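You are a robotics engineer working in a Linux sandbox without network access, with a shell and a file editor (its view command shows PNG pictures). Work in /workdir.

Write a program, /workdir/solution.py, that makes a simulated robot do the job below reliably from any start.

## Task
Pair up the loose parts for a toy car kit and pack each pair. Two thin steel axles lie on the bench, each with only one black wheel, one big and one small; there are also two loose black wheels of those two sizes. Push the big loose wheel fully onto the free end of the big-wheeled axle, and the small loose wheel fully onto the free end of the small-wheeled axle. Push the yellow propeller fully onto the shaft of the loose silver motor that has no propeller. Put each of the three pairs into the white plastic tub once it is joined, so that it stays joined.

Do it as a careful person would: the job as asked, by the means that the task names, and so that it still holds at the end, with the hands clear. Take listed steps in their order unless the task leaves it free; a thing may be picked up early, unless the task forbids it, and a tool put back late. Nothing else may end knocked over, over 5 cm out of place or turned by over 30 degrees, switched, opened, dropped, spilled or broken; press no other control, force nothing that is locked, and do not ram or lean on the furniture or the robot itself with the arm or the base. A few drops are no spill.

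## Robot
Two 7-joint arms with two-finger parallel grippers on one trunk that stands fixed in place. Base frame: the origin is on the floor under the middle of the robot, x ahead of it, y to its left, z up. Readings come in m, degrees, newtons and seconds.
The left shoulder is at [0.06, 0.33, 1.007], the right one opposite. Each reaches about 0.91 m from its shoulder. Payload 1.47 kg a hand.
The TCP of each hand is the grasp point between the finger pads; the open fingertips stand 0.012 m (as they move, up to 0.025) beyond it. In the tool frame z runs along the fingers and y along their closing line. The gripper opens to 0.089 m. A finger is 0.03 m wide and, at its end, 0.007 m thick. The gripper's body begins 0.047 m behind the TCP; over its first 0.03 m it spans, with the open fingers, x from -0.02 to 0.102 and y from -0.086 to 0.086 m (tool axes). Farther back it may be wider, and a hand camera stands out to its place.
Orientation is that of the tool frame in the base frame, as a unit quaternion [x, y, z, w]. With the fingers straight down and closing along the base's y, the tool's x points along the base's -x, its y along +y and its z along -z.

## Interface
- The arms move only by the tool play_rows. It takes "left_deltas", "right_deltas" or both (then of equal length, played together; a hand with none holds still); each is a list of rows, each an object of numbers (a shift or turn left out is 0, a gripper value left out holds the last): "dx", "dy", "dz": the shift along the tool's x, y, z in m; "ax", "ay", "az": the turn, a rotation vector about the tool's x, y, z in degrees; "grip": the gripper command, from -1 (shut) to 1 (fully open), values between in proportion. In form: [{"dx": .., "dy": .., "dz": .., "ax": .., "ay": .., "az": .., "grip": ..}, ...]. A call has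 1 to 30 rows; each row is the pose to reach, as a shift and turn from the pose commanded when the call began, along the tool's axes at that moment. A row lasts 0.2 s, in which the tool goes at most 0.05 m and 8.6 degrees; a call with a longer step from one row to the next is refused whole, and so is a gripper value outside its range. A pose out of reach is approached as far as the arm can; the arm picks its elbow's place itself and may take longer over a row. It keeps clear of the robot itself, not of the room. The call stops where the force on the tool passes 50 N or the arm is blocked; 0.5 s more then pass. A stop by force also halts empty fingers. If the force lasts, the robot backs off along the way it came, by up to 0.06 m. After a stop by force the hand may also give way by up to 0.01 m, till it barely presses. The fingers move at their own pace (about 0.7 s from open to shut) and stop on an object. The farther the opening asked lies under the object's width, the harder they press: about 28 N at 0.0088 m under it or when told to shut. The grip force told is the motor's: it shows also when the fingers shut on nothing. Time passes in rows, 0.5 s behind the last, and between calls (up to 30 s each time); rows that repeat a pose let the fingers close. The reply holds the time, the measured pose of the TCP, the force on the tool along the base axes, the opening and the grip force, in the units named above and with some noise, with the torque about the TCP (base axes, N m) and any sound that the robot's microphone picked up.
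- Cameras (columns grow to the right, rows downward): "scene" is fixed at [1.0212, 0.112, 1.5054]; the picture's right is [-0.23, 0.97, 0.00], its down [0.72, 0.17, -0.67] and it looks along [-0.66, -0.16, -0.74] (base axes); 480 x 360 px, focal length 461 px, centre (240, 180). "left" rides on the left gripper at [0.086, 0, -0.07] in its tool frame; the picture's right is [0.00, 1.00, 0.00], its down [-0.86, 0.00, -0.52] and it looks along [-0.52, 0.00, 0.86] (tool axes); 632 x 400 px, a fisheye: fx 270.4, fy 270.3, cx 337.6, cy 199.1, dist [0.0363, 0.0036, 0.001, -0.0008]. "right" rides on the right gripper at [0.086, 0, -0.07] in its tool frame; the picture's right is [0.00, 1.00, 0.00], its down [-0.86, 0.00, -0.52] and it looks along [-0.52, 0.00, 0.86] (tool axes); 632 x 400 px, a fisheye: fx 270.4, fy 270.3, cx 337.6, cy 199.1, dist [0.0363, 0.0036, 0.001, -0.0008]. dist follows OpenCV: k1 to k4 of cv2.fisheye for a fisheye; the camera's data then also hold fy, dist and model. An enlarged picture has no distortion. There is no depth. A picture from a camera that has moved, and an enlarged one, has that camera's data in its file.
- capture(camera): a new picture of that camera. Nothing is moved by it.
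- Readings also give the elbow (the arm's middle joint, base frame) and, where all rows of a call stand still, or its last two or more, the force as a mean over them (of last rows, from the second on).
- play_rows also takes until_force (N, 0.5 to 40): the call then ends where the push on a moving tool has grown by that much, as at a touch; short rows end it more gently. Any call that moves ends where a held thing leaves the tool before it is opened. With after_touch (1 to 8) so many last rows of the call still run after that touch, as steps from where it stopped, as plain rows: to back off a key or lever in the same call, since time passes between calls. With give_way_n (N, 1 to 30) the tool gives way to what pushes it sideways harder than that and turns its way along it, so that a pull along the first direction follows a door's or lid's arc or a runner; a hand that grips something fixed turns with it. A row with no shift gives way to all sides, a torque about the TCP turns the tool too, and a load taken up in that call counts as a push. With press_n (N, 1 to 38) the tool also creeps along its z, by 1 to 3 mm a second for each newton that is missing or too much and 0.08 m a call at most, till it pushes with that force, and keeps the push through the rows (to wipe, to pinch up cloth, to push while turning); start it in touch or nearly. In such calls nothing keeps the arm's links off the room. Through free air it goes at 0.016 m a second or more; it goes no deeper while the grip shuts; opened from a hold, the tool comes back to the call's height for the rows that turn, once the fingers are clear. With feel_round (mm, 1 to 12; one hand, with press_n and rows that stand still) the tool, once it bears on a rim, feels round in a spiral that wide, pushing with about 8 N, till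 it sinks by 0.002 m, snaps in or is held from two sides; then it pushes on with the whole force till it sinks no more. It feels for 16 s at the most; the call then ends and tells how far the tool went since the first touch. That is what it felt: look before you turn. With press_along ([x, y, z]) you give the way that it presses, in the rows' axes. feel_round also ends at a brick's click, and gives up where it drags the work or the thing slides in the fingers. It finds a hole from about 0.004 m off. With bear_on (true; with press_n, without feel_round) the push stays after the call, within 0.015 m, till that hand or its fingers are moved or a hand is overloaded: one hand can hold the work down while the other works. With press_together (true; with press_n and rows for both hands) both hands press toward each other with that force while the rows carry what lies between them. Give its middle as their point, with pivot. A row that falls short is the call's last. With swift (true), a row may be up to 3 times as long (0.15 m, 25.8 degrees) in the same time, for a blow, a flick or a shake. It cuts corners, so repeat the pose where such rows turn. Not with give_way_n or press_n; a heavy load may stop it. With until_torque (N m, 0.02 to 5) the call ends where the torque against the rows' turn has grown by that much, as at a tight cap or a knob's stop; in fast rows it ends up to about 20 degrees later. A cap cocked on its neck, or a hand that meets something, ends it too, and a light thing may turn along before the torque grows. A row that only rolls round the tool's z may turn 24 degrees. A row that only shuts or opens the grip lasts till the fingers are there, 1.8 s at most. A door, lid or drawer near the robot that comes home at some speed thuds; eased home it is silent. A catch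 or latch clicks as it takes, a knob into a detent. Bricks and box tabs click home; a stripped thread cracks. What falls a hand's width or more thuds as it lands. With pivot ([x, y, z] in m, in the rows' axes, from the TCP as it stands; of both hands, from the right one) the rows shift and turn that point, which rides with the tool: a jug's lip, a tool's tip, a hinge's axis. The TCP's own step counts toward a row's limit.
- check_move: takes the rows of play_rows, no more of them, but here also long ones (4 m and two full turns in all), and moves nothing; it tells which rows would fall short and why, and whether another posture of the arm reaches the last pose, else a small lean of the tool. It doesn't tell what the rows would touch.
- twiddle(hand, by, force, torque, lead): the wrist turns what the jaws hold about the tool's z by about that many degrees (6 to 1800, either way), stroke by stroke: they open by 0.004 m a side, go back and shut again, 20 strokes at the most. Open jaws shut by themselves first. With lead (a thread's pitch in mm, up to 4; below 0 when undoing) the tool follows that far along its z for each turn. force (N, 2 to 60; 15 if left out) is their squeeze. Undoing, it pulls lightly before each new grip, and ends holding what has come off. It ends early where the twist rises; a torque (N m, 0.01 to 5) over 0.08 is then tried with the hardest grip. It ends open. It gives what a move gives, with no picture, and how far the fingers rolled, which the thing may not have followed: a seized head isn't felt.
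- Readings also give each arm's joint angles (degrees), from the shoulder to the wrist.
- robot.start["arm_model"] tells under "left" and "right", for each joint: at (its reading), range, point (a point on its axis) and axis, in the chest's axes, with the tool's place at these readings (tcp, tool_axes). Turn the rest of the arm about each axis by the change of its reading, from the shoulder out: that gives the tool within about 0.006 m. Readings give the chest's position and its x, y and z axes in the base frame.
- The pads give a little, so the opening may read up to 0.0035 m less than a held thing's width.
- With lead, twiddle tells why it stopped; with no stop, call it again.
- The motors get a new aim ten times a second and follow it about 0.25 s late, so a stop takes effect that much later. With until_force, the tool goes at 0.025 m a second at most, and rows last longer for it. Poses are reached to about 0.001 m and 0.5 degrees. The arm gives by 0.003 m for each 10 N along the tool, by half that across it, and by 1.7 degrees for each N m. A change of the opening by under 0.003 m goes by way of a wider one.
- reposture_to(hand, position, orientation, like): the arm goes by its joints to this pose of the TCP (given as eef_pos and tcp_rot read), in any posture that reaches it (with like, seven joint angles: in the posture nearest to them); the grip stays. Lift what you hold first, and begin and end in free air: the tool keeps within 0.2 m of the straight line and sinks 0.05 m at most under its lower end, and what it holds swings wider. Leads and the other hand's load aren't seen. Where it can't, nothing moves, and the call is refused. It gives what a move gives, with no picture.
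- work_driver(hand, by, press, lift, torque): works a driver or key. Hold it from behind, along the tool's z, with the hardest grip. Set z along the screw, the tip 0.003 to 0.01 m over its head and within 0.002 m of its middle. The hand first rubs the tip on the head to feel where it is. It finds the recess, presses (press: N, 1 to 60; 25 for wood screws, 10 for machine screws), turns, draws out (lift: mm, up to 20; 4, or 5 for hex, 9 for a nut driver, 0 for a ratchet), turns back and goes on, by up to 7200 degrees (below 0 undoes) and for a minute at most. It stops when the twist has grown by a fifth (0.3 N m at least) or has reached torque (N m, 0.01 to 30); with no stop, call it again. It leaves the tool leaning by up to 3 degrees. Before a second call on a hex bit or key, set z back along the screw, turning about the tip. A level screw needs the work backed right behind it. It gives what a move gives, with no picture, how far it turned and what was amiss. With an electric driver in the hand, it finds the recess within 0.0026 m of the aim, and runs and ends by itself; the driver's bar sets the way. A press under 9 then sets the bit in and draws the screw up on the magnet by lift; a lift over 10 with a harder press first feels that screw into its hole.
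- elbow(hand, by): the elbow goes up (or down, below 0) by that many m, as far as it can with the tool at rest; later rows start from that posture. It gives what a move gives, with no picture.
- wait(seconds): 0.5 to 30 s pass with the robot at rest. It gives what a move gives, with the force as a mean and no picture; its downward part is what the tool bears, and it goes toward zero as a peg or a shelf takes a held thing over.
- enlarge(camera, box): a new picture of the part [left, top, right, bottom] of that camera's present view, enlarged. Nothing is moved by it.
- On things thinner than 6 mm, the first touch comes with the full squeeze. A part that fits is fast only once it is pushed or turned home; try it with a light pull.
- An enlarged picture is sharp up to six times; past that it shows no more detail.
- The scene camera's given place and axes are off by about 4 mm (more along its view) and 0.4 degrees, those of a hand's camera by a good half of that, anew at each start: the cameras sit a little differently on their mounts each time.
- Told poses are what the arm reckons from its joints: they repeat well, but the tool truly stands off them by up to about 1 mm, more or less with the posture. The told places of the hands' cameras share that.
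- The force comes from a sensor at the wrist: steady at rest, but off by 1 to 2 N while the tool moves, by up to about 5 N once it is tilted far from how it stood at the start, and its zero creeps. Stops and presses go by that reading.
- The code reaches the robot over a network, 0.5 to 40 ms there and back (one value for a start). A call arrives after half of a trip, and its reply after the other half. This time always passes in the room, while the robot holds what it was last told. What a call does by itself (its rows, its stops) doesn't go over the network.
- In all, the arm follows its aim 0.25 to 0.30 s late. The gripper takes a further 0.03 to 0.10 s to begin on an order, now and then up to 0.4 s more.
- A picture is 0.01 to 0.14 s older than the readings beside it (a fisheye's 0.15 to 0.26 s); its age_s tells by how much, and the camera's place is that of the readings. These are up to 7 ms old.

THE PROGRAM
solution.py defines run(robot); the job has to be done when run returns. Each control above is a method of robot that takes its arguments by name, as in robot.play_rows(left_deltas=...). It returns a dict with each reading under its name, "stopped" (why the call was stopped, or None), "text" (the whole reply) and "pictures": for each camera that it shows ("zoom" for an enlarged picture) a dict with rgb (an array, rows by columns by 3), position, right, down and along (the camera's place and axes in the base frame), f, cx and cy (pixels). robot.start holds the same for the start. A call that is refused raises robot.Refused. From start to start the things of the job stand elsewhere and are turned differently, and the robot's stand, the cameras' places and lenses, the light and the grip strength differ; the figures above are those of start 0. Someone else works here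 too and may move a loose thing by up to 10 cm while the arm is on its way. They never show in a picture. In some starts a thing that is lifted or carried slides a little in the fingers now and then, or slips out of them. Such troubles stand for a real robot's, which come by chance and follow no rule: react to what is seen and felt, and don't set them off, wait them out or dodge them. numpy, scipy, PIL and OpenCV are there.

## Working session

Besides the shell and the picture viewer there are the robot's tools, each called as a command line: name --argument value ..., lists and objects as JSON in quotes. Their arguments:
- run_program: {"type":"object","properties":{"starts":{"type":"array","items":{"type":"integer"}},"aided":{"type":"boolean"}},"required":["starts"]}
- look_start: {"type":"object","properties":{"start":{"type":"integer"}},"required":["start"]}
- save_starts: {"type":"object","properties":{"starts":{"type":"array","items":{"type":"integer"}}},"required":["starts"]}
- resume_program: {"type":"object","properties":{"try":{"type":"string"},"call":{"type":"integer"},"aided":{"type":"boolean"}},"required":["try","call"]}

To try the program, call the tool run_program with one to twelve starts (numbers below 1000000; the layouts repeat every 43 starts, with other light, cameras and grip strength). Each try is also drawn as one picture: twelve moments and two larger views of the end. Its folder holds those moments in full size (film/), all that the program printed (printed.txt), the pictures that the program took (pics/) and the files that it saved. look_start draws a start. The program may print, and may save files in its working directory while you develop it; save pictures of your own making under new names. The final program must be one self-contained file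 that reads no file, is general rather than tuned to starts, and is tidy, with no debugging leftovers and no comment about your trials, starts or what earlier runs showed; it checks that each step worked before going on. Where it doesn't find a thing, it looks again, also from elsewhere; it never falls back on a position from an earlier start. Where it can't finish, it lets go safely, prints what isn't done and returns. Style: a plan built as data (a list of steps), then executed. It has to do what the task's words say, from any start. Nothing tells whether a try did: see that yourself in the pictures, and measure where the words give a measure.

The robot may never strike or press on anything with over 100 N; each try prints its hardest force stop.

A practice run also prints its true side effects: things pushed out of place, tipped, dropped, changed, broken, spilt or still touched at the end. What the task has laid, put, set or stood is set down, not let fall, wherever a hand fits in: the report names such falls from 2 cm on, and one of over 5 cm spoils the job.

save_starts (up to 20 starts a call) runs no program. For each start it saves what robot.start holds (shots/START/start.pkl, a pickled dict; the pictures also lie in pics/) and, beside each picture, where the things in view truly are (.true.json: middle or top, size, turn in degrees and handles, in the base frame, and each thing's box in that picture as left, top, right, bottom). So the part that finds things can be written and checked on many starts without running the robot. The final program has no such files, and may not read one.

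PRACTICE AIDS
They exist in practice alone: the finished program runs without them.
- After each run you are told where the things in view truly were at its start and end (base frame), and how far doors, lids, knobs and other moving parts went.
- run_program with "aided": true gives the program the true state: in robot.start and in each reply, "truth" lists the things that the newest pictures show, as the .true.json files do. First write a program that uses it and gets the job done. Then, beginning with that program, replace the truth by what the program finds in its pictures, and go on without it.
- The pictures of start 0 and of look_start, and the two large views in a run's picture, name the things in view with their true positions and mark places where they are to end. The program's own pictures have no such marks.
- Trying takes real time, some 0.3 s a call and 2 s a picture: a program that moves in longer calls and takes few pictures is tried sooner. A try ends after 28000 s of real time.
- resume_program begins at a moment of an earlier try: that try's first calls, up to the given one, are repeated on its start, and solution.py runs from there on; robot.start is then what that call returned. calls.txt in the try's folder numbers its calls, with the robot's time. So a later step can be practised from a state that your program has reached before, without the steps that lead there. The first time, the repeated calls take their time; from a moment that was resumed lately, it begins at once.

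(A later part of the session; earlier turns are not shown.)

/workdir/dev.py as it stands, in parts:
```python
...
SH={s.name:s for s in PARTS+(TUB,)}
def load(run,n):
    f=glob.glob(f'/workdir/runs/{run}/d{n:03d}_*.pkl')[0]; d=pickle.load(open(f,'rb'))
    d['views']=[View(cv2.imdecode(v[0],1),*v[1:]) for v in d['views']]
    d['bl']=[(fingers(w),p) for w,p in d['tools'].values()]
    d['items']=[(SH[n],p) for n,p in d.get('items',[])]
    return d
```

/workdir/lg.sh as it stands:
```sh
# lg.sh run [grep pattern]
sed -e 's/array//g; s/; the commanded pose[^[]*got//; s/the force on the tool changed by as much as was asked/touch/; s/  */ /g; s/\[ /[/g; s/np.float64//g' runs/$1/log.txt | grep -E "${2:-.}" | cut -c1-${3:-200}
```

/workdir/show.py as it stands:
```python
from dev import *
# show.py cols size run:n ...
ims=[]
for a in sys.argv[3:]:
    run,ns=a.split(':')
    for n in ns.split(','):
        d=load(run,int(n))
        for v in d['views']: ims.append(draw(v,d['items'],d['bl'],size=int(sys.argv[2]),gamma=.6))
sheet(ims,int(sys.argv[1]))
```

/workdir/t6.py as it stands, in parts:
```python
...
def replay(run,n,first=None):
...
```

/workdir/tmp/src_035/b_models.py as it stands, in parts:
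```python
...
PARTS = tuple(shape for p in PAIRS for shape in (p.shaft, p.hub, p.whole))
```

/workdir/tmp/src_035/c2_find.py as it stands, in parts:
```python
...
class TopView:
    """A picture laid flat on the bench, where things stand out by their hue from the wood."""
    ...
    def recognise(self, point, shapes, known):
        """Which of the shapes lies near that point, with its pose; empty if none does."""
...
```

```bash
cd /workdir && cat src/d_motion.py src/e_eyes.py src/g_hands.py
```

```text
# -------------------------------------------------------------------- motion


class Trouble(Exception):
    """A step did not work out."""


class Impasse(Trouble):
    """A trouble that trying again will not cure."""


class Kinematics:
    """One arm's joints, to choose postures with the elbow up."""

    def __init__(self, model, chest):
        self.axes = unit(np.array(model["axis"]) @ chest[:3, :3].T)
        self.points = apply(chest, 1000 * np.array(model["point"]))
        self.zero = np.array(model["at"], float)
        self.low, self.high = np.array(model["range"], float).T
        tool = shift(1000 * np.array(model["tcp"]))
        tool[:3, :3] = np.array(model["tool_axes"]).T
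        self.tool = chest @ tool
        self.roll_sense = np.sign(self.axes[6] @ self.tool[:3, 2])

    def forward(self, joints):
        """The tool's pose and its Jacobian."""
        pose, axes, points = np.eye(4), [], []
        for axis, point, change in zip(self.axes, self.points, joints - self.zero):
            axes.append(pose[:3, :3] @ axis)
            points.append(apply(pose, point))
            pose = pose @ turned(np.eye(4), axis * change, point)
        pose = pose @ self.tool
        linear = np.radians(np.cross(axes, pose[:3, 3] - np.array(points)))
        return pose, np.c_[linear, axes].T

    def solve(self, goal):
        """Joint angles for the pose, clear of limits and full stretch, or None."""
        low, high = self.low + 6, self.high - 6
        low[3], low[5], low[6], high[6] = 30, -60, -720, 720
        weight = np.array([1, 1, 1, 4, 4, 4.0])
        free = [0, 1, 3, 4, 5, 6]
        for swivel in (0, 25, -25):
            joints = np.array([25, 20, swivel, 90, 0, 65, 0.0])
            joints[6] = self.roll_sense * roll_of(inverse(self.forward(joints)[0]) @ goal)
            for _ in range(25):
                pose, jacobian = self.forward(joints)
                error = weight * np.r_[goal[:3, 3] - pose[:3, 3], rotation_of(goal @ inverse(pose))]
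                if np.linalg.norm(error) < 0.5:
                    break
                j = jacobian[:, free] * weight[:, None]
                step = np.linalg.solve(j.T @ j + 0.05 * np.eye(6), j.T @ error)
                joints[free] += step * min(1, 25 / np.abs(step).max())
                joints = np.clip(joints, low, high)
            else:
                return None
            joints[6] = (joints[6] + 180) % 360 - 180
            if self.low[6] + 8 < joints[6] < self.high[6] - 8:
                return joints
        return None


class Arms:
    """The robot's controls in terms of poses."""

    def __init__(self, robot):
        self.robot = robot
        self.state = robot.start
        self.sounds = []
        chest = shift(1000 * np.array(self.state["chest position"]))
        chest[:3, :3] = np.array(self.state["chest axes"]).T
        self.kinematics = {h: Kinematics(robot.start["arm_model"][h], chest) for h in HANDS}

    def pose(self, hand):
        pose = shift(1000 * np.array(self.state[hand + "_eef_pos"]))
        pose[:3, :3] = Rotation.from_quat(self.state[hand + "_tcp_rot"]).as_matrix()
        return pose

    def opening(self, hand):
        return 1000 * self.state[hand + "_width"]

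    def force(self, hand):
        return np.array(self.state.get(hand + "_mean force", self.state[hand + "_force"]))

    def heard(self, sound):
        return any(sound in report for report in self.sounds)

    def reaches(self, hand, *poses):
        return all(self.kinematics[hand].solve(pose) is not None for pose in poses)

    def call(self, control, **arguments):
        """Run one control; returns why it was stopped, or None."""
        try:
            self.state = getattr(self.robot, control)(**arguments)
        except self.robot.Refused as refusal:
            raise Trouble(f"a move was refused: {refusal}") from None
        if self.state.get("heard"):
            self.sounds.append(str(self.state["heard"]))
        return self.state["stopped"]

    def path(self, hand, goal, pace, far=False):
        """Poses a row apart on the straight way; a far one rolls the way round that the wrist can."""
        start = self.pose(hand)
        step = inverse(start) @ goal
        roll = roll_of(step)
        lean = rotation_of(step @ turn(-roll * Z))
        if far:
            wrist = self.posture(hand, goal)[6] - self.state[hand + "_joint angles"][6]
            roll += 360 * round((wrist * self.kinematics[hand].roll_sense - roll) / 360)
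        count = int(max(np.linalg.norm(step[:3, 3]) / pace, np.hypot(np.linalg.norm(lean), roll) / 7.5)) + 1
        return [start @ shift(t * step[:3, 3]) @ turn(t * lean) @ turn(t * roll * Z)
                for t in np.arange(1, count + 1) / count]

    def follow(self, hand, path, opening=None, touch=None):
        """Go through the poses; returns whether a touch of that many newtons ended the move."""
        for first in range(0, len(path), 22):
            here = inverse(self.pose(hand))
            steps = [here @ pose for pose in path[first:first + 22]]
            rows = [dict(zip(("dx", "dy", "dz", "ax", "ay", "az"),
                             np.r_[step[:3, 3] / 1000, rotation_of(step)].tolist())) for step in steps]
            if opening is not None:
                rows[0]["grip"] = self.grip_value(opening)
            guard = {"until_force": touch} if touch else {}
            stopped = self.call("play_rows", **{hand + "_deltas": rows}, **guard)
            if stopped and touch and "as was asked" in stopped:
                return True
            if stopped:
                raise Trouble(stopped)
        if not near(self.pose(hand), path[-1], 10, 4):
            raise Trouble(f"the {hand} arm fell short")
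        return False

    def glide(self, hand, goal, pace=30, rest=0, opening=None, touch=None):
        """Go straight, by `pace` a row at most, then stand for `rest` rows."""
        return self.follow(hand, self.path(hand, goal, pace) + [goal] * rest, opening, touch)

    def posture(self, hand, goal):
        joints = self.kinematics[hand].solve(goal)
        if joints is None:
            raise Trouble(f"a pose is out of the {hand} arm's reach")
        return joints

    def swing(self, hand, goal):
        """Go through free air into a posture with the elbow up: by the joints, or else straight."""
        like = self.posture(hand, goal).tolist()
        try:
            stopped = self.call("reposture_to", hand=hand, position=(goal[:3, 3] / 1000).tolist(), like=like,
                                orientation=Rotation.from_matrix(goal[:3, :3]).as_quat().tolist())
        except Trouble:
            stopped = self.follow(hand, self.path(hand, goal, 30, far=True))
        if stopped:
            raise Trouble(stopped)

    @staticmethod
    def grip_value(opening):
        return float(np.clip(opening / 44.5 - 1, -1, 1))

    def grip(self, hand, opening):
        self.call("play_rows", **{hand + "_deltas": [{"grip": self.grip_value(opening)}]})


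# ------------------------------------------------------------------- cameras


class Eyes:
    """The two hand cameras."""

    def __init__(self, arms):
        self.arms = arms
        self.mount_error = {}
        self.lens = {hand: View.of(arms.robot.capture(camera=hand)["pictures"][hand], inverse(arms.pose(hand)))
                     for hand in HANDS}

    def view(self, hand, picture):
        tool = self.arms.pose(hand)
        return View.of(picture, tool @ self.mount_error.get(hand, np.eye(4)) @ inverse(tool))

    def wide(self, hand):
        return self.view(hand, self.arms.robot.capture(camera=hand)["pictures"][hand])

    def close(self, hand, point, span):
        """An enlarged picture, `span` wide at the point."""
        lens, point = self.lens[hand], apply(inverse(self.arms.pose(hand)), point)
        half = int(min(span * lens.scale(point), *lens.size) / 2)
        middle = np.clip(lens.project(point).astype(int), half, lens.size - half)
        reply = self.arms.robot.enlarge(camera=hand, box=np.r_[middle - half, middle + half].tolist())
        return self.view(hand, reply["pictures"]["zoom"])

    def blockers(self):
        return [(fingers(self.arms.opening(hand)), self.arms.pose(hand)) for hand in HANDS]

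    def calibrate(self, hand):
        """Find how the camera sits on its mount, by where it sees the hand's own fingers."""
        shape, tool = fingers(self.arms.opening(hand)), self.arms.pose(hand)
        view = self.close(hand, apply(tool, 5 * Z), self.arms.opening(hand) + 50)
        fits = []
        for depth in (-5, 0, 5):
            guess = shift(depth * unit(tool[:3, 3] - view.eye)) @ tool
            guess = shift(best_shift(shape, guess, view, 8)) @ guess
            fits.append(fit(shape, guess, [view], tool, tool, (4, 4, 4, 0.1, 0.1, 0.1), slack=[0.01 * np.eye(3)]))
        seen, support = max(fits, key=lambda result: result[1][0])
        self.debug = view, shape, seen, support
        if support[0] > 0.5:
            self.mount_error[hand] = inverse(seen) @ tool


# ---------------------------------------------- taking, carrying, setting down

OPEN = 89.0
PITCHES = (0, 6, -6, 12, -12, 20, -20, 30, -34)
HOVER = 125.0   # of the fingertips over the bench, for a look and for a swing


@dataclass
class Grasp:
    tool: np.ndarray
    width: float
    opening: float    # on the way down
    flat: bool        # the fingertips have to go right down to the bench
    slant: float
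    purposes: set     # of "moving", "joining" and "turning"


@dataclass
class Load:
    shape: Shape
    pose: np.ndarray  # in the tool's frame
    grasp: Grasp


def hole_up(shape, pose):
    return shape.kind == "propeller" and pose[2, 2] > 0


def grasps(hand, shape, pose, floor):
    """All ways to take a part that lies so.

    An axle is taken by the faces of its wheel, which keeps the hand slim enough for the tub.
    Round a motor the hand may also lean to the side, away from what stands next to it.
    """
    flat = abs(pose[2, 2]) > 0.8
    by_faces = shape.kind in ("axle", "wheels") and not flat
    width, depth, down, leans = 2 * shape.radius, 5.0 if flat else 11.0, -Z, (0,)
    if shape.kind == "propeller":
        width = 61.0   # over the tips of two blades
        blades = [frame(pose[:3, 3], Z, pose[:3, :3] @ level(120 * k)) for k in range(3)]
        holds = [(apply(blade, (5, 9, 0)), blade[:3, :3] @ level(68)) for blade in blades]
    elif flat:
        holds = [(pose[:3, 3], level(yaw)) for yaw in range(0, 360, 15)]
    elif by_faces:
        width, depth, down = TYRE_WIDTH, -3.0, pose[2, 2] * pose[:3, 2] - Z
        wheels = [np.zeros(3)] + [2 * shape.middle] * (shape.kind == "wheels")
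        holds = [(apply(pose, centre), SIDE[hand] * np.cross(Z, pose[:3, 2])) for centre in wheels]
    else:
        holds, leans = [(pose[:3, 3], -pose[:3, 2])], (0, 8, -8, 15, -15)
    for (point, ahead), sense, pitch, lean in itertools.product(holds, (1, -1), PITCHES, leans):
        opening = width + 7 if lean else min(width + 16, 70)
        toward_low_corner = -np.clip(pitch, -8, 8) if flat else 0
        tool = (frame(point, down, sense * ahead) @ turn(lean * X) @ turn(pitch * Y)
                @ shift((-toward_low_corner, 0, depth - abs(lean) / 3 - finger_reach(width))))
        corners = [(x, side * (opening / 2 + 7), finger_reach(width)) for x in (-11, 11) for side in (1, -1)]
        tips = apply(tool, corners)[:, 2].min()
        rise = floor - tips if flat else max(floor + 2 - tips, 0)
        purposes = {"moving"}
        if sense > 0 and not lean and (by_faces or abs(pitch) <= 12) and not hole_up(shape, pose):
            purposes.add("joining")
        if sense > 0 and pitch == min(PITCHES) and hole_up(shape, pose):
            purposes.add("turning")
        yield Grasp(shift(rise * Z) @ tool, width, opening, flat, abs(pitch) + 2 * abs(lean), purposes)


class Hands:
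    """Moves that mind what stands on the bench and what the fingers hold."""

    def __init__(self, arms, eyes, bench):
        self.arms, self.eyes, self.bench = arms, eyes, bench
        self.loads = {}

    def held(self, hand):
        """The shape in that hand and its pose."""
        return self.loads[hand].shape, self.arms.pose(hand) @ self.loads[hand].pose

    def bulk(self, hand):
        """Points on the hand and its load, in the tool's frame."""
        load = self.loads[hand]
        return np.vstack([hand_points(round(load.grasp.width)), apply(load.pose, load.shape.points)])

    def check_hold(self, hand):
        load = self.loads[hand]
        if abs(self.arms.opening(hand) - load.grasp.width) > min(3.5, load.grasp.width / 2):
            raise Trouble(f"the {load.shape.name} is not held properly")
        if self.arms.heard("pop") and any(load.shape is p.whole for p in PAIRS):
            raise Trouble(f"the {load.shape.name} has come apart")

    def rise(self, hand):
        """Draw an empty hand back and up to where it may swing."""
        tool = self.arms.pose(hand)
        missing = self.bench.height + HOVER - apply(tool, hand_points(round(self.arms.opening(hand))))[:, 2].min()
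        if missing > 15:
            back = self.drawn_in(hand, tool @ shift(-min(missing, 75) * Z))
            self.arms.glide(hand, back, pace=15)
            self.arms.glide(hand, self.drawn_in(hand, at_height(back, tool[2, 3] + missing)))

    def drawn_in(self, hand, tool):
        """The pose as much nearer to the shoulder as it has to be; the arm reaches less far when raised."""
        inward = unit((self.arms.kinematics[hand].points[1] - tool[:3, 3]) * (X + Y))
        poses = (shift(length * inward) @ tool for length in range(0, 150, 10))
        return next((pose for pose in poses if self.arms.reaches(hand, pose)), tool)

    def go_empty(self, hand, goal, opening=OPEN):
        if not near(self.arms.pose(hand), goal, 10, 5):
            self.rise(hand)
            self.arms.swing(hand, goal)
        self.arms.grip(hand, opening)

    def park(self, hand):
        self.go_empty(hand, frame((400, SIDE[hand] * 380, self.bench.height + 220), -Z, -SIDE[hand] * Y))

    def carry(self, hand, goal):
        """Take the load to the goal, no higher than the things on the way ask for."""
        start, relief, bulk = self.arms.pose(hand), self.bench.relief(12), self.bulk(hand)
        way = [start, *self.arms.path(hand, goal, 20, far=True)]
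        cruise = 14 + max(lift_needed(relief, apply(at_height(pose, 0), bulk)) for pose in way)
        if cruise > start[2, 3] + 3:
            self.arms.glide(hand, at_height(start, cruise), pace=15)
        self.arms.follow(hand, self.arms.path(hand, at_height(goal, max(cruise, goal[2, 3])), 25, far=True))
        self.arms.glide(hand, goal, pace=15, rest=1)
        self.check_hold(hand)

    def grasp_chooser(self, shape):
        """A function that picks a hand's best grasp of the shape at a pose, or None."""
        tight, roomy = self.bench.relief(2, 30, shape), self.bench.relief(12, 72, shape)

        def cost(grasp):
            points = apply(grasp.tool, hand_points(round(grasp.opening)))
            clashes = np.sum(tight[cells_of(points)] > points[:, 2] + 3)
            return (4 * grasp.slant + angle_between(grasp.tool[:3, 0], X) / 10
                    + 30 * (lift_needed(roomy, points) > 3) + 300 * clashes)

        def choose(hand, pose, purpose, dearest=np.inf):
            ways = [g for g in grasps(hand, shape, pose, self.bench.height) if purpose in g.purposes]
            return next((g for g in sorted(ways, key=cost)
                         if cost(g) < dearest and self.arms.reaches(hand, g.tool, shift(80 * Z) @ g.tool)), None)
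        return choose

    def hover(self, hand, grasp):
        """A pose for a look from above; it doesn't follow a grasp's slant where that would lower the camera."""
        tool = grasp.tool if grasp.tool[2, 0] > -0.25 else frame(grasp.tool[:3, 3], -Z, grasp.tool[:3, 0])
        return self.drawn_in(hand, tool @ shift(HOVER / tool[2, 2] * Z))

    def take(self, hand, shape, purpose):
        """Look at the part from above and from close by, grip it and lift it a little."""
        arms, bench = self.arms, self.bench

        def plan(pose):
            grasp = self.grasp_chooser(shape)(hand, pose, purpose)
            if grasp is None:
                raise Trouble(f"the {hand} hand cannot get at the {shape.name}")
            return grasp

        grasp = plan(bench.places[shape])
        self.go_empty(hand, self.hover(hand, grasp))
        pose = bench.confirm(hand, shape)
        grasp = plan(pose)
        if not near(arms.pose(hand), self.hover(hand, grasp), 40, 10):
            self.go_empty(hand, self.hover(hand, grasp))
        over = apply(pose, shape.points)[:, 2].max() - bench.height + 8
        arms.glide(hand, shift(max(over, 80) * Z) @ grasp.tool, opening=grasp.opening)
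        arms.glide(hand, shift(over * Z) @ grasp.tool, pace=15, rest=1)

        view = self.eyes.close(hand, apply(pose, shape.middle), 100)
        seen, support = fit(shape, pose, [view], pose, np.eye(4), (2, 2, 0.5, 1, 1, 2), self.eyes.blockers())
        self.debug = view, seen, support
        if support[0] < 0.45:
            raise Trouble(f"the {shape.name} is no longer where it was")
        tool = shift((seen[:3, 3] - pose[:3, 3]) * (X + Y)) @ grasp.tool
        self.descend(hand, tool, grasp)

        in_hand = inverse(arms.pose(hand)) @ shape.set_on(seen, bench.height)
        in_hand[1, 3] = (inverse(tool) @ seen)[1, 3]
        arms.grip(hand, max(grasp.width - 3, 0))
        arms.grip(hand, 0)
        self.loads[hand] = Load(shape, in_hand, grasp)
        del bench.places[shape]
        self.check_hold(hand)
        arms.glide(hand, shift(20 * Z) @ tool, pace=8)
        self.check_hold(hand)

    def descend(self, hand, tool, grasp):
        """Lower the open fingers round a part, for a flat one right down to the bench."""
        if self.arms.glide(hand, shift(8 * grasp.flat * Z) @ tool, pace=3, touch=4):
            raise Trouble("the fingers met something on the way down")
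        if grasp.flat and self.feel_height(hand, tool) > self.bench.height + 3:
            raise Trouble("the fingers came down on something")

    def feel_height(self, hand, tool):
        """Sink through the tool's pose till the fingertips touch; returns their height."""
        if not self.arms.glide(hand, shift(-35 * Z) @ tool, pace=1, touch=3):
            raise Trouble("the fingertips did not meet the bench")
        reach = finger_reach(self.arms.opening(hand))
        return apply(self.arms.pose(hand), [(-11, 0, reach), (11, 0, reach)])[:, 2].min()

    def touch_bench(self, hand):
        """Feel for the bench's true height, on a free spot below the hand."""
        here, opening = self.arms.pose(hand), 30
        for spot in self.bench.free_spots(here[:3, 3]):
            tool = frame(spot + (self.bench.height + finger_reach(opening)) * Z, -Z, here[:3, 0])
            if self.arms.reaches(hand, tool, shift(HOVER * Z) @ tool):
                self.go_empty(hand, shift(HOVER * Z) @ tool, opening)
                self.arms.glide(hand, shift(30 * Z) @ tool, pace=12)
                self.bench.height = self.feel_height(hand, tool)
                return
        raise Trouble("no bare spot shows on the bench")

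    def lower_and_release(self, hand, tool, spare=12):
        """Go down to the tool's pose and on till the load rests, then open."""
        self.check_hold(hand)
        if not self.arms.glide(hand, shift(-25 * Z) @ tool, pace=1.2, touch=3.5):
            raise Trouble("the load came to rest on nothing")
        self.release(hand, spare)

    def release(self, hand, spare=12):
        self.arms.grip(hand, self.arms.opening(hand) + spare)
        del self.loads[hand]

    def landing(self, hand, point, attitude, suits=lambda pose: True):
        """The tool's pose, in that attitude but for its yaw, that rests the load on a free spot near the point."""
        load, relief = self.loads[hand], self.bench.relief(10)
        for spot, yaw in itertools.product(self.bench.free_spots(point)[:60], (0, 60, -60, 120, -120, 180)):
            tool = turn(yaw * Z) @ attitude
            tool = shift((spot - apply(tool @ load.pose, load.shape.middle)) * (X + Y)) @ tool
            tool = shift((self.bench.height - apply(tool, self.bulk(hand))[:, 2].min()) * Z) @ tool
            if (lift_needed(relief, apply(tool, self.bulk(hand))) < 1
                    and self.arms.reaches(hand, tool, shift(90 * Z) @ tool) and suits(tool @ load.pose)):
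                return tool
        raise Trouble(f"there is no free spot for the {load.shape.name}")

    def set_down(self, hand, point, suits=lambda pose: True):
        """Lay the load on a free spot near the point, the same side up as it lay before."""
        load = self.loads[hand]
        tool = self.landing(hand, point, load.grasp.tool, suits)
        self.carry(hand, shift(12 * Z) @ tool)
        self.lower_and_release(hand, tool)
        self.bench.places[load.shape] = tool @ load.pose

    def tip_over(self, hand, point):
        """Stand the held propeller on its free blade, leaning past upright, so that it tips onto its other face."""
        tool = self.landing(hand, point, self.loads[hand].grasp.tool @ turn(100 * Y))
        self.carry(hand, frame(tool[:3, 3] + 12 * Z, -Z, tool[:3, 0]))
        self.carry(hand, shift(12 * Z) @ tool)
        self.lower_and_release(hand, tool, OPEN)

    def lost(self, hand):
        return hand in self.loads and self.arms.opening(hand) < 1

    def note_losses(self):
        """Open a hand that has lost its load, and keep clear of where that may have landed."""
        for hand in filter(self.lost, HANDS):
            below = self.held(hand)[1][:3, 3] * (X + Y)
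            self.bench.bare &= np.linalg.norm(GRID - below, axis=2) > 45
            self.release(hand)

    def let_go(self, hand, point):
        """Put down whatever is still in the hand: near the point, else near the hand, else right below it."""
        for lay in (lambda: self.set_down(hand, point),
                    lambda: self.set_down(hand, self.arms.pose(hand)[:3, 3]),
                    lambda: self.lower_and_release(hand, at_height(self.arms.pose(hand), self.bench.height))):
            if hand in self.loads:
                self.loads[hand].grasp.width = self.arms.opening(hand)
                with contextlib.suppress(Trouble):
                    lay()
                self.note_losses()
        if hand in self.loads:
            self.release(hand)
```

```bash
cd /workdir && cat src/h_join.py src/h2_pack.py; cat mk.sh; cat dev.py; cat ed.py
```

```text
# ------------------------------------------------------------------- joining

LOOK_GAP = 26.0   # from the shaft's tip to the hole, at which both cameras see both parts
SLANT = 35.0      # of the shaft over the level
PLAY = (4, 2, 5, 1, 6, 1)   # how far a part may be off in the fingers, along and about the tool's axes
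ROUNDS, PROBES = 5, 4   # looks, and pushes after each look
ENTERED = 3.5     # travel past the hole's entrance from which the shaft counts as inside
OVERRUN = 11.0    # more travel than any hole takes: a part has given way in the fingers
RUB = 2.6         # half a stroke of the hand while the hole is felt for; the arms give, so the part moves less


class Joiner:
    """Pushes the part in one hand onto the shaft in the other."""

    def __init__(self, hands, pair, holder):
        self.hands, self.arms, self.eyes = hands, hands.arms, hands.eyes
        self.pair, self.holder, self.pusher = pair, holder, OTHER[holder]
        self.camera_side = X   # where the pusher's camera stands from the shaft

    def aimed(self, hand, mouth, direction, tool_axis, toward):
        """The tool's pose that puts its load's mouth there, facing that way, with a tool axis rolled `toward`."""
        load = self.hands.loads[hand]
        own = frame(apply(load.pose, load.shape.mouth * Z), load.pose[:3, 2], tool_axis)
        return frame(mouth, direction, toward) @ inverse(own)

    def tip(self):
        """A frame at the shaft's tip, z along the shaft."""
        shape, pose = self.hands.held(self.holder)
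        return frame(apply(pose, shape.mouth * Z), pose[:3, 2], X)

    def hole(self):
        """Where the hole's entrance is, in the tip's frame."""
        shape, pose = self.hands.held(self.pusher)
        return apply(inverse(self.tip()) @ pose, shape.mouth * Z)

    def facing(self, offset):
        """The pusher's pose with the hole at that offset from the tip."""
        tip = self.tip()
        return self.aimed(self.pusher, apply(tip, offset), -tip[:3, 2], X, self.camera_side)

    def meet(self, point):
        """Bring the parts face to face, low over the bench near the point."""
        axis = apply(turn(SIDE[self.pusher] * SLANT * X), SIDE[self.pusher] * Y)
        tools = {self.holder: self.aimed(self.holder, np.zeros(3), axis, Z, -Z)}
        across = unit(np.cross(apply(tools[self.holder], self.eyes.lens[self.holder].eye), axis))
        self.camera_side = np.sign(across[0]) * across + 0.5 * X
        tools[self.pusher] = self.aimed(self.pusher, np.zeros(3), -axis, X, self.camera_side)
        bulk = np.vstack([apply(tool, self.hands.bulk(hand)) for hand, tool in tools.items()])
        relief = self.hands.bench.relief(25)
        spots = [point * (X + Y) + (x, y, 0) for x in range(-100, 101, 25) for y in range(-50, 151, 25)]
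        spots = [spot + (lift_needed(relief, bulk + spot) + 22) * Z for spot in spots]
        for spot in sorted(spots, key=lambda s: s[2] + np.linalg.norm((s - point)[:2]) / 6):
            if all(self.arms.reaches(hand, shift(spot + along * axis) @ tool)
                   for hand, tool in tools.items() for along in (-20, 70)):
                self.hands.carry(self.holder, shift(spot) @ tools[self.holder])
                self.hands.carry(self.pusher, self.facing(70 * Z))
                return
        raise Trouble("there is no place where both hands can meet")

    def measure(self):
        """Find both parts' poses in the fingers, where they may have slid and turned.

        Each camera is trusted only across the plane through itself and the shaft. Its own
        error is then the same for both parts and drops out of their offset.
        """
        tip = self.tip()
        views = [self.eyes.close(hand, apply(tip, 4 * Z), 92) for hand in (self.holder, self.pusher)]
        rays = unit([view.eye - tip[:3, 3] for view in views])
        across = unit(np.cross(rays, tip[:3, 2]))
        slack = [np.eye(3) - 0.99 * np.outer(a, a) + 2 * np.outer(ray, ray) for a, ray in zip(across, rays)]
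        self.debug = [views]
        for hand in (self.pusher, self.holder):
            self.hands.check_hold(hand)
            tool, (shape, expected) = self.arms.pose(hand), self.hands.held(hand)
            blockers = [*self.eyes.blockers(), self.hands.held(OTHER[hand])]
            fits = []
            for pivot, lead in itertools.product((0, 8, -8, 18, -18), (None, *views)):
                guess = turned(expected, pivot * tool[:3, 1])
                if lead:
                    guess = shift(best_shift(shape, guess, lead, 14, blockers)) @ guess
                    guess, _ = fit(shape, guess, [lead], expected, tool, PLAY, blockers)
                starts = [best_shift(shape, guess, view, 4 if lead else 8, blockers) for view in views]
                fits.append(fit(shape, guess, views, expected, tool, PLAY, blockers, slack, starts))
                if min(fits[-1][1]) > 0.67:
                    break
            pose, support = max(fits, key=lambda result: np.prod(result[1]))
            self.debug.append((hand, shape, pose, support, len(fits), inverse(tool) @ expected, inverse(tool) @ pose))
            if min(support) < 0.45:
                raise Trouble(f"the {shape.name} cannot be made out in the fingers")
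            self.hands.loads[hand].pose = inverse(tool) @ pose

    def line_up(self):
        for _ in range(5):
            self.arms.glide(self.pusher, self.facing(LOOK_GAP * Z), pace=12, rest=4)
            self.measure()
            if near(self.arms.pose(self.pusher), self.facing(LOOK_GAP * Z), 2.5, 2.5):
                return

    def nudge(self, step, **how):
        """Move the pusher by a step given in the tip's frame."""
        goal = shift(self.tip()[:3, :3] @ step) @ self.arms.pose(self.pusher)
        return self.arms.glide(self.pusher, goal, **how)

    def rub(self):
        """Stroke the part lightly to and fro over the shaft's tip, in a star, so that the tip drops into the hole."""
        centre = -self.hole() * (X + Y)
        corners = [np.zeros(3), *(centre + RUB * level(k * 1080 / 7) - 0.2 * k * Z for k in range(7))]
        steps = [a + (b - a) * t / 3 for a, b in itertools.pairwise(corners) for t in (1, 2, 3)] + [centre - 1.4 * Z]
        axes, start = self.tip()[:3, :3], self.arms.pose(self.pusher)
        self.arms.follow(self.pusher, [shift(axes @ step) @ start for step in steps])

    def probe(self):
        """Push lightly, feeling for the hole after each miss; returns whether the part is on."""
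        self.arms.glide(self.pusher, self.facing(7 * Z), pace=6, rest=3)
        slack_reading = self.tension()
        self.arms.sounds.clear()
        for _ in range(PROBES):
            if self.hole()[2] < 4:
                self.rub()
            if not self.nudge(-24 * Z, pace=1.1, touch=self.pair.push):
                return False
            if self.arms.heard("snap") or self.hole()[2] < -ENTERED:
                return self.press_home(slack_reading)
        return False

    def tension(self):
        """The pull between the hands along the shaft, as the wrists read it."""
        return (self.arms.force(self.holder) - self.arms.force(self.pusher)) @ self.tip()[:3, 2] / 2

    def press_home(self, slack_reading):
        """Press till the part snaps home, then pull lightly; returns whether it holds."""
        for more in (2, 4):
            self.nudge(-14 * Z, pace=1, touch=self.pair.push + more)
            if self.arms.heard("snap") or self.hole()[2] < -OVERRUN:
                break
        if not self.arms.heard("snap"):
            return False
        seated = self.hole()[2]
        self.debug = [(self.tension() - slack_reading, self.hole(), list(self.arms.sounds))]
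        for _ in range(8):
            self.nudge(np.clip(2 + slack_reading - self.tension(), 1.2, 4) * Z, pace=1, rest=3)
            self.debug.append((self.tension() - slack_reading, self.hole(), list(self.arms.sounds)))
            if self.hole()[2] > seated + 3 or self.arms.heard("pop"):
                return False
            if self.tension() - slack_reading > 1.6:
                self.nudge(-2.5 * Z, pace=2)
                return True
        return False

    def hand_over(self):
        """Leave the pair to the holder."""
        hand, whole = self.holder, self.pair.whole
        tool, shaft, hub = self.arms.pose(hand), self.hands.held(hand)[1], self.hands.held(self.pusher)[1]
        pose, grasp = frame(shaft[:3, 3], shaft[:3, 2], hub[:3, 0]), self.hands.loads[hand].grasp
        self.hands.loads[hand] = Load(whole, inverse(tool) @ pose, grasp)
        self.hands.check_hold(hand)
        self.hands.release(self.pusher, 16)

    def join(self):
        try:
            for _ in range(ROUNDS):
                self.line_up()
                if self.probe():
                    self.hand_over()
                    return
            raise Trouble(f"the {self.pair.hub.name} does not go on")
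        finally:
            self.nudge(45 * Z, pace=10, rest=2)

    def inspect(self):
        """See that the part has stayed on the shaft, now that it is let go."""
        hub, blockers = self.pair.hub, self.eyes.blockers()
        expected = self.hands.held(self.holder)[1] @ self.pair.seat
        view = self.eyes.close(self.pusher, expected[:3, 3], 110)
        guess = shift(best_shift(hub, expected, view, 12, blockers)) @ expected
        seen, support = fit(hub, guess, [view], expected, expected, (5, 5, 5, 5, 5, 10), blockers)
        self.debug = view, seen, support
        if support[0] < 0.45:
            raise Trouble(f"the {hub.name} does not show on its shaft")


# ------------------------------------------------------------------- packing

BERTHS = (18, -20, 0)   # wished-for places across the tub; the motor lies over the two axles
LET_GO = 4.0            # how far the fingers open in the tub; much wider, they would wedge between two wheels


class Packer:
    """Lays the joined pairs into the tub."""

    def __init__(self, hands):
        self.hands, self.arms, self.eyes, self.bench = hands, hands.arms, hands.eyes, hands.bench
        self.contents = {}   # poses in the tub's frame

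    def relief(self):
        tub = self.bench.places[TUB]
        relief = np.full(GRID.shape[:2], self.bench.height + TUB_HEIGHT, np.float32)
        relief[footprint(apply(tub, TUB_RIM[1]))] = self.bench.height + TUB_HEIGHT / 2
        relief[footprint(apply(tub, TUB_FLOOR))] = self.bench.height + TUB_FLOOR[0, 2]
        relief = cv2.dilate(relief, disc(6))
        for shape, pose in self.contents.items():
            stamp(relief, shape, tub @ pose)
        return relief

    def berth(self, hand):
        """The tool's pose that brings the load deepest into the tub, and how much deeper the hand could go."""
        load, relief = self.hands.loads[hand], self.relief()
        widened = cv2.dilate(relief, disc(6))
        middle, bulk = apply(load.pose, load.shape.middle), self.hands.bulk(hand)
        open_hand = hand_points(round(load.grasp.width + LET_GO))
        along = [apply(pose, shape.middle)[0] for shape, pose in self.contents.items()]
        wish = np.array([np.mean(along or 0), BERTHS[len(along)]])
        options = []
        for sense, lean in itertools.product((1, -1), (0, 5, -5, 10, -10)):
            centred = frame(np.zeros(3), -Z, sense * Y) @ turn(lean * X) @ shift(-middle)
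            for spot in itertools.product(range(-16, 17, 2), range(-22, 23, 2)):
                tool = self.bench.places[TUB] @ shift((*spot, 0)) @ centred
                lowest = lift_needed(widened, apply(tool, open_hand))
                lift = max(lowest, lift_needed(relief, apply(tool, bulk)))
                cost = lift + 0.2 * np.abs(spot - wish).sum() + 0.2 * abs(lean) - tool[0, 0]
                options.append((cost, shift(lift * Z) @ tool, lift - lowest))
        barred = []
        for _, tool, spare in sorted(options, key=lambda option: option[0]):
            if not any(near(tool, other, 25, 3) for other in barred):
                if self.arms.reaches(hand, tool, self.above(tool)):
                    return tool, spare
                barred.append(tool)
        raise Trouble("the tub is out of reach")

    def above(self, tool):
        return at_height(tool, self.bench.height + TUB_HEIGHT + 68)

    def locate(self, shape, view, blockers):
        """Find a wheel pair near where it was laid, as it may have rolled; returns whether it shows whole."""
        tub = self.bench.places[TUB]
        laid, fits = tub @ self.contents[shape], []
        for rolled, yaw in itertools.product((0, 20, -20), (0, 10, -10)):
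            expected = shift(rolled * tub[:3, 1]) @ turned(laid, yaw * Z, apply(laid, shape.middle))
            guess = shift(best_shift(shape, expected, view, 18, blockers)) @ expected
            fits.append(fit(shape, guess, [view], expected, np.eye(4), (10, 10, 3, 10, 10, 10), blockers))
            if fits[-1][1][0] > 0.6:
                break
        pose, support = max(fits, key=lambda result: result[1][0])
        self.debug.append((shape, pose, support, laid, len(fits)))
        if support[0] > 0.5:
            self.contents[shape] = inverse(tub) @ pose
        return support[0] > 0.5

    def yellow_area(self, view):
        """How many square millimetres of yellow show through the tub's opening."""
        opening = footprint(apply(self.bench.places[TUB], TUB_RIM[1]))
        _, green, blue = sample(view.tones, view.project(GRID + (self.bench.height + TUB_HEIGHT) * Z))[opening].T
        return np.sum(green - blue > np.median(green - blue) + 0.4) * CELL ** 2

    def survey(self, hand):
        """Look into the tub; returns the pairs that show there. Of the motor, grey on grey, the propeller tells."""
        bench, found = self.bench, []
        held = [self.hands.held(hand)] if hand in self.hands.loads else []
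        if not (bench.examine_tub(hand, bench.places.pop(TUB), held)
                or bench.seek_tub(hand, bench.flatten(self.eyes.wide(hand)), held)):
            raise Trouble("the tub is no longer where it was")
        tub, blockers = bench.places[TUB], self.eyes.blockers() + held
        view = self.eyes.close(hand, apply(tub, 20 * Z), 140) if self.contents else None
        self.debug = [view]
        for shape in self.contents:
            if self.yellow_area(view) > 60 if shape.kind == "motor" else self.locate(shape, view, blockers):
                found.append(shape)
                blockers.append((shape, tub @ self.contents[shape]))
        return found

    def lay_in(self, hand):
        """Lower the load into its berth. After an early touch look again; at last, anywhere well inside will do."""
        self.contents.pop(self.hands.loads[hand].shape, None)
        for last_try in (False, False, True):
            self.hands.carry(hand, self.above(self.berth(hand)[0]))
            self.survey(hand)
            tool, spare = self.berth(hand)
            self.hands.carry(hand, self.above(tool))
            early = self.arms.glide(hand, shift(16 * Z) @ tool, pace=4, touch=3)
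            if not early:
                self.arms.glide(hand, shift(-min(spare, 8) * Z) @ tool, pace=1.2, touch=2.5)
            self.hands.check_hold(hand)
            shape, pose = self.hands.held(hand)
            laid = inverse(self.bench.places[TUB]) @ pose
            if not early or last_try and apply(laid, shape.middle)[2] < TUB_HEIGHT - 12:
                self.hands.release(hand, LET_GO)
                self.contents[shape] = laid
                self.debug = tool, self.arms.pose(hand), laid, spare
                self.arms.glide(hand, self.above(tool), pace=8)
                return
        raise Trouble("the hand met something on the way into the tub")

    def note_fall(self, hand):
        """Whether the hand has lost its load over the tub, so that it is to be looked for in there."""
        if not (self.hands.lost(hand) and TUB in self.bench.places):
            return False
        shape, pose = self.hands.held(hand)
        fallen = shape.set_on(inverse(self.bench.places[TUB]) @ pose, TUB_FLOOR[0, 2])
        inside = (np.abs(apply(fallen, shape.middle)) < TUB_RIM[0].max(axis=0) + 15).all()
        if inside:
            print(f"The {shape.name} slipped out of the fingers over the tub.")
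            self.contents[shape] = fallen
            self.hands.note_losses()
        return inside

    def check(self, hand, shape):
        """See that the pair lies in the tub in one piece, from one side or else from the other."""
        if self.arms.heard("pop"):
            raise Trouble(f"the {shape.name} has come apart")
        for bearing in (0, 195):
            side = level(SIDE[hand] * bearing)
            over = frame(apply(self.bench.places[TUB], 165 * Z) - 60 * side, -Z, side)
            self.hands.go_empty(hand, self.hands.drawn_in(hand, over))
            if shape in self.survey(hand):
                return
        raise Trouble(f"the {shape.name} does not show in the tub")


cat /workdir/src/[a-z]*.py > /workdir/solution.py; cd /workdir; python -m pyflakes solution.py 2>/dev/null | grep -v "_time"; python -c "import ast;ast.parse(open('solution.py').read())"
import glob,pickle,time,sys
for f in sorted(glob.glob('/workdir/src/[a-y]*.py')): exec(compile(open(f).read(),f,'exec'))
np.set_printoptions(precision=2,suppress=True,linewidth=170)
def draw(view,items,blockers=(),crop=None,size=None,gamma=0.7):
    im=((view.rgb[...,::-1]/255.)**gamma*255).astype('u1').copy(); allp=[]
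    for shape,pose in items:
        allp.append(view.project(outline(shape,pose,view,blockers)[0]))
    p=np.vstack(allp+[np.zeros((0,2))])
    if crop and len(p):
        c=(p.min(0)+p.max(0))/2; h=(p.max(0)-p.min(0)).max()/2*crop; lo=c-h; s=size/(2*h)
    else: lo=np.zeros(2); s=(size or im.shape[1])/im.shape[1]
    size=size or im.shape[1]
    im=cv2.warpAffine(im,np.array([[s,0,(.5-lo[0])*s-.5],[0,s,(.5-lo[1])*s-.5]]),(size,size),flags=cv2.INTER_CUBIC)
    for q in p: cv2.circle(im,tuple((((q-lo)*s-.5)*16).astype(int).tolist()),8,(0,255,0),-1,cv2.LINE_AA,4)
    return im
def sheet(ims,cols,name='tmp/m.png'):
    ims=list(ims)+[ims[0]*0]*(-len(ims)%cols)
    cv2.imwrite(name,np.vstack([np.hstack(ims[i:i+cols]) for i in range(0,len(ims),cols)]))
def toolpose(r,h):
    p=shift(1000*np.array(r[h+'_eef_pos'])); p[:3,:3]=Rotation.from_quat(r[h+'_tcp_rot']).as_matrix(); return p
SH={s.name:s for s in PARTS+(TUB,)}
def load(run,n):
    f=glob.glob(f'/workdir/runs/{run}/d{n:03d}_*.pkl')[0]; d=pickle.load(open(f,'rb'))
    d['views']=[View(cv2.imdecode(v[0],1),*v[1:]) for v in d['views']]
    d['bl']=[(fingers(w),p) for w,p in d['tools'].values()]
    d['items']=[(SH[n],p) for n,p in d.get('items',[])]
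    return d
import glob
def sub(a,b):
    hits=[f for f in glob.glob('/workdir/src/*.py') if a in open(f).read()]
    assert len(hits)==1 and open(hits[0]).read().count(a)==1,(a,hits)
    s=open(hits[0]).read(); open(hits[0],'w').write(s.replace(a,b))
```

```bash
cd /workdir && python show.py 3 500 036_start96:7,34 032_start35:7 ; sh lg.sh 036_start96 ' see' 260 | head -50; cat tmp/marg.py
```

```text
[32] see d001 [492. -73.] [('big loose wheel', ([491.2, -69.4, 784.3]), ([-0.01, 0.02, -1. ]))] [0.92] [('big loose', 739, 0.99), ('big-wheel', 719, 0.95)]
[32] see d002 [492. 150.] [('small loose wheel', ([491.7, 150.8, 783.5]), ([0.04, 0.02, -1. ]))] [0.77] [('small loo', 421, 0.99), ('big-wheel', 345, 0.76)]
[32] see d003 [525. 44.] [('big-wheeled axle', ([519.1, 50.1, 797.1]), ([1. , 0.01, 0.01]))] [0.76] [('big-wheel', 361, 0.95), ('big loose', 326, 0.96)]
[32] see d004 [576. -162.] [('small-wheeled axle', ([569.2, -148.7, 794.4]), ([1., 0., 0.]))] [0.75] [('small-whe', 397, 0.96), ('small loo', 354, 0.96)]
[32] see d005 [600. 172.] [('motor', ([592.2, 170.6, 793.1]), ([-1. , 0.01, 0.01]))] [0.75] [('motor', 626, 0.88)]
[32] see d006 [632. -54.] [('propeller', ([629.7, -47.7, 786.9]), ([0., 0., -1.]))] [0.79] [('propeller', 1148, 0.99)]
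[32] see d007 [747. 325.] [('small-wheeled axle', ([730.8, 316.1, 794.3]), ([0.75, 0.63, -0.2 ]))] [0.51] [('small-whe', 682, 0.79), ('big loose', 675, 0.85)]
[32] see d008 [753. 30.] [] [0.32] [('small loo', 262, 0.8), ('small-whe', 248, 0.73)]
[32] see d009 [781. 302.] [] None []
[45] see d011 [574. -152.] [('small-wheeled axle', ([567.7, -151.7, 793.9]), ([1. , -0. , -0.01]))] [0.72] [('small-whe', 336, 0.98), ('big-wheel', 309, 0.86)]
[45] see d012 [750. 40.] [] [0.28] [('small loo', 241, 0.78)]
[54] see d013 [491. -69.] [('big loose wheel', ([486.9, -70.3, 782.9]), ([-0. , -0.01, -1. ]))] [0.86] [('big loose', 718, 0.99), ('big-wheel', 673, 0.92)]
[79] see d014 [519. 50.] [('big-wheeled axle', ([519. , 49.1, 796.8]), ([1., 0., 0.]))] [0.8] [('big-wheel', 260, 0.94), ('big loose', 238, 0.96)]
[152] see d021 [492. 151.] [('small loose wheel', ([488.7, 149.9, 786.5]), ([-0. , -0.01, -1. ]))] [0.85] [('small loo', 455, 0.99), ('small-whe', 411, 0.87)]
[173] see d022 [568. -152.] [('small-wheeled axle', ([568.6, -151.1, 793.7]), ([1. , 0.01, 0. ]))] [0.78] [('small-whe', 230, 0.92), ('big-wheel', 202, 0.8)]
[249] see d030 [630. -48.] [('propeller', ([628.4, -51. , 785.9]), ([-0.02, -0.01, -1. ]))] [0.8] [('propeller', 1184, 0.99)]
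[271] see d031 [592. 171.] [('motor', ([590.9, 169. , 791.2]), ([-1. , 0. , -0.01]))] [0.65] [('motor', 573, 0.86)]
[312] see d032 [542. 284.] [('propeller', ([539.4, 282.1, 785.5]), ([0.01, 0.01, -1. ]))] [0.83] [('propeller', 1119, 0.99)]
[312] see d033 [570. -7.] [('motor', ([564.6, -0.8, 790.8]), ([-1. , 0. , 0.01]))] [0.73] [('motor', 693, 0.91)]
[312] see d034 [747. 325.] [('small-wheeled axle', ([731. , 317.1, 794.4]), ([0.8 , 0.57, -0.19]))] [0.52] [('small-whe', 681, 0.8), ('big loose', 674, 0.85)]
[312] see d035 [753. 31.] [] [0.3] [('small loo', 259, 0.8), ('small-whe', 243, 0.73)]
[312] see d036 [781. 301.] [] None []
[320] see d038 [751. 40.] [] [0.31] [('small loo', 239, 0.77)]
[328] see d039 [539. 282.] [('propeller', ([537.5, 283.2, 785.3]), ([-0.01, 0.02, -1. ]))] [0.84] [('propeller', 1151, 0.98)]
[347] see d040 [565. -1.] [('motor', ([562.4, -0.9, 792.2]), ([-1. , 0. , -0.01]))] [0.76] [('motor', 570, 0.84)]
import glob,re,collections,sys
V=collections.defaultdict(list)
for f in sorted(glob.glob('runs/0*_start*/log.txt')):
    run=f.split('/')[1]
    if int(run[:3]) not in (28,32,36) : continue
    probes=0
    for l in open(f):
        l=re.sub(r'array|np.float64','',l); dn=(re.search(r'd\d\d\d',l) or [''])[0]
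        add=lambda k,v:V[k].append((float(v),run[4:].replace('start','')+':'+dn[1:]))
        if m:=re.search(r'cal \w+ .*\[([\d.]+)\]$',l): add('cal>.5',m[1])
        if m:=re.search(r' tub d\d+ (\w+) .*\[([\d.]+)\]$',l): add('tub>.42 '+m[1],m[2])
        if m:=re.search(r" see .*?\[\('([\w -]+)', \(\[\s*([-\d.]+).*?\] \[([\d.]+)\] \[\('[^']*', \d+, ([\d.]+)",l): add('see>.45 '+m[1],m[3]); add('clean>.7 '+m[1],m[4]); add('-x '+m[1],-float(m[2]))
        elif m:=re.search(r" see .*?\] \[\] (\S+) \[\('[^']*', \d+, ([-\d.]+)",l): add('-rejected clean',-float(m[2]))
        if m:=re.search(r"\| \[([\d. ]+)\] n\d+ .*\| \[([\d. ]+)\] n",l):
            if 'measure' in l: add('measure>.45',min(map(float,(m[1]+' '+m[2]).split())))
        if m:=re.search(r'inspect d\d+ \[([\d.]+)',l): add('inspect>.45',m[1])
        if m:=re.search(r'yellow ([\d.]+)',l): add('yellow>60',m[1])
        if ' probe ' in l: probes+=1
        if ' press ' in l: add('-probes',-probes); probes=0
        if m:=re.search(r'middle \[([\d.]+)',l): V['middle'].append((float(m[1]),run[4:]))
print('middle',sorted(set(V.pop('middle'))))
for k in sorted(V): print(k,len(V[k]),' '.join(f'{abs(a):g}({b})' for a,b in sorted(V[k])[:4]))
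```

View /workdir/tmp/m.png

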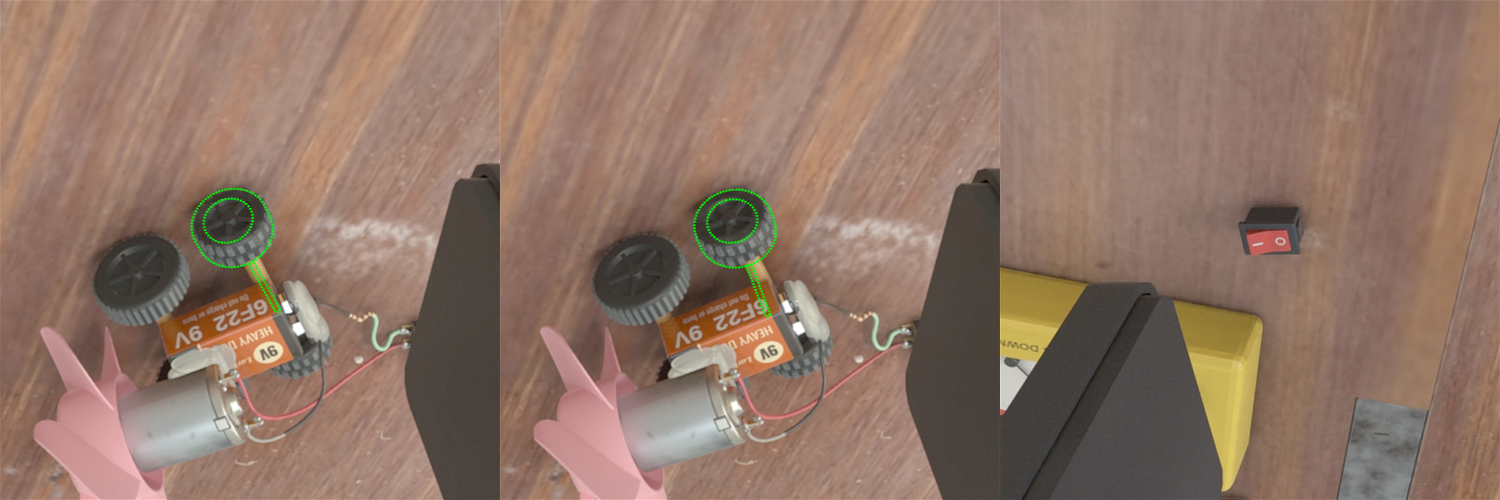

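```bash
cd /workdir && nproc && cat > tmp/replay.py <<'EOF'
exec(open('dev.py').read())
import multiprocessing as mp, re
cv2.setNumThreads(1)
def one(f):
    run=f.split('/')[1]; n=int(re.search(r'd(\d+)_',f)[1])
    try:
        d=load(run,n)
        if 'point' not in d: return None
        t=TopView(d['views'][0],d['height'],d['bl']); t.debug=None
        r=t.recognise(d['point'],PARTS,[(SH[a],p) for a,p in d['known']])
    except Exception as e:
        return (run,n,'ERR',repr(e))
    if not t.debug: return None
    m=sorted(t.debug[0],key=lambda m:-m[0])
    return (run,n,d['point'][:2].round(),[(x[3].name,int(x[0]),round(float(x[1]),2)) for x in m],t.debug[2],[k.name for k,_ in d['items']])
fs=sorted(f for f in glob.glob('runs/0*_start*/d*_see.pkl') if int(f[5:8])>=24)
print(len(fs))
t=time.time()
with mp.Pool() as p: R=[r for r in p.map(one,fs,4) if r]
pickle.dump(R,open('tmp/replay.pkl','wb')); print(len(R),time.time()-t)
EOF
timeout 570 python - < tmp/replay.py
```

```text
2
859
854 128.00351190567017
```

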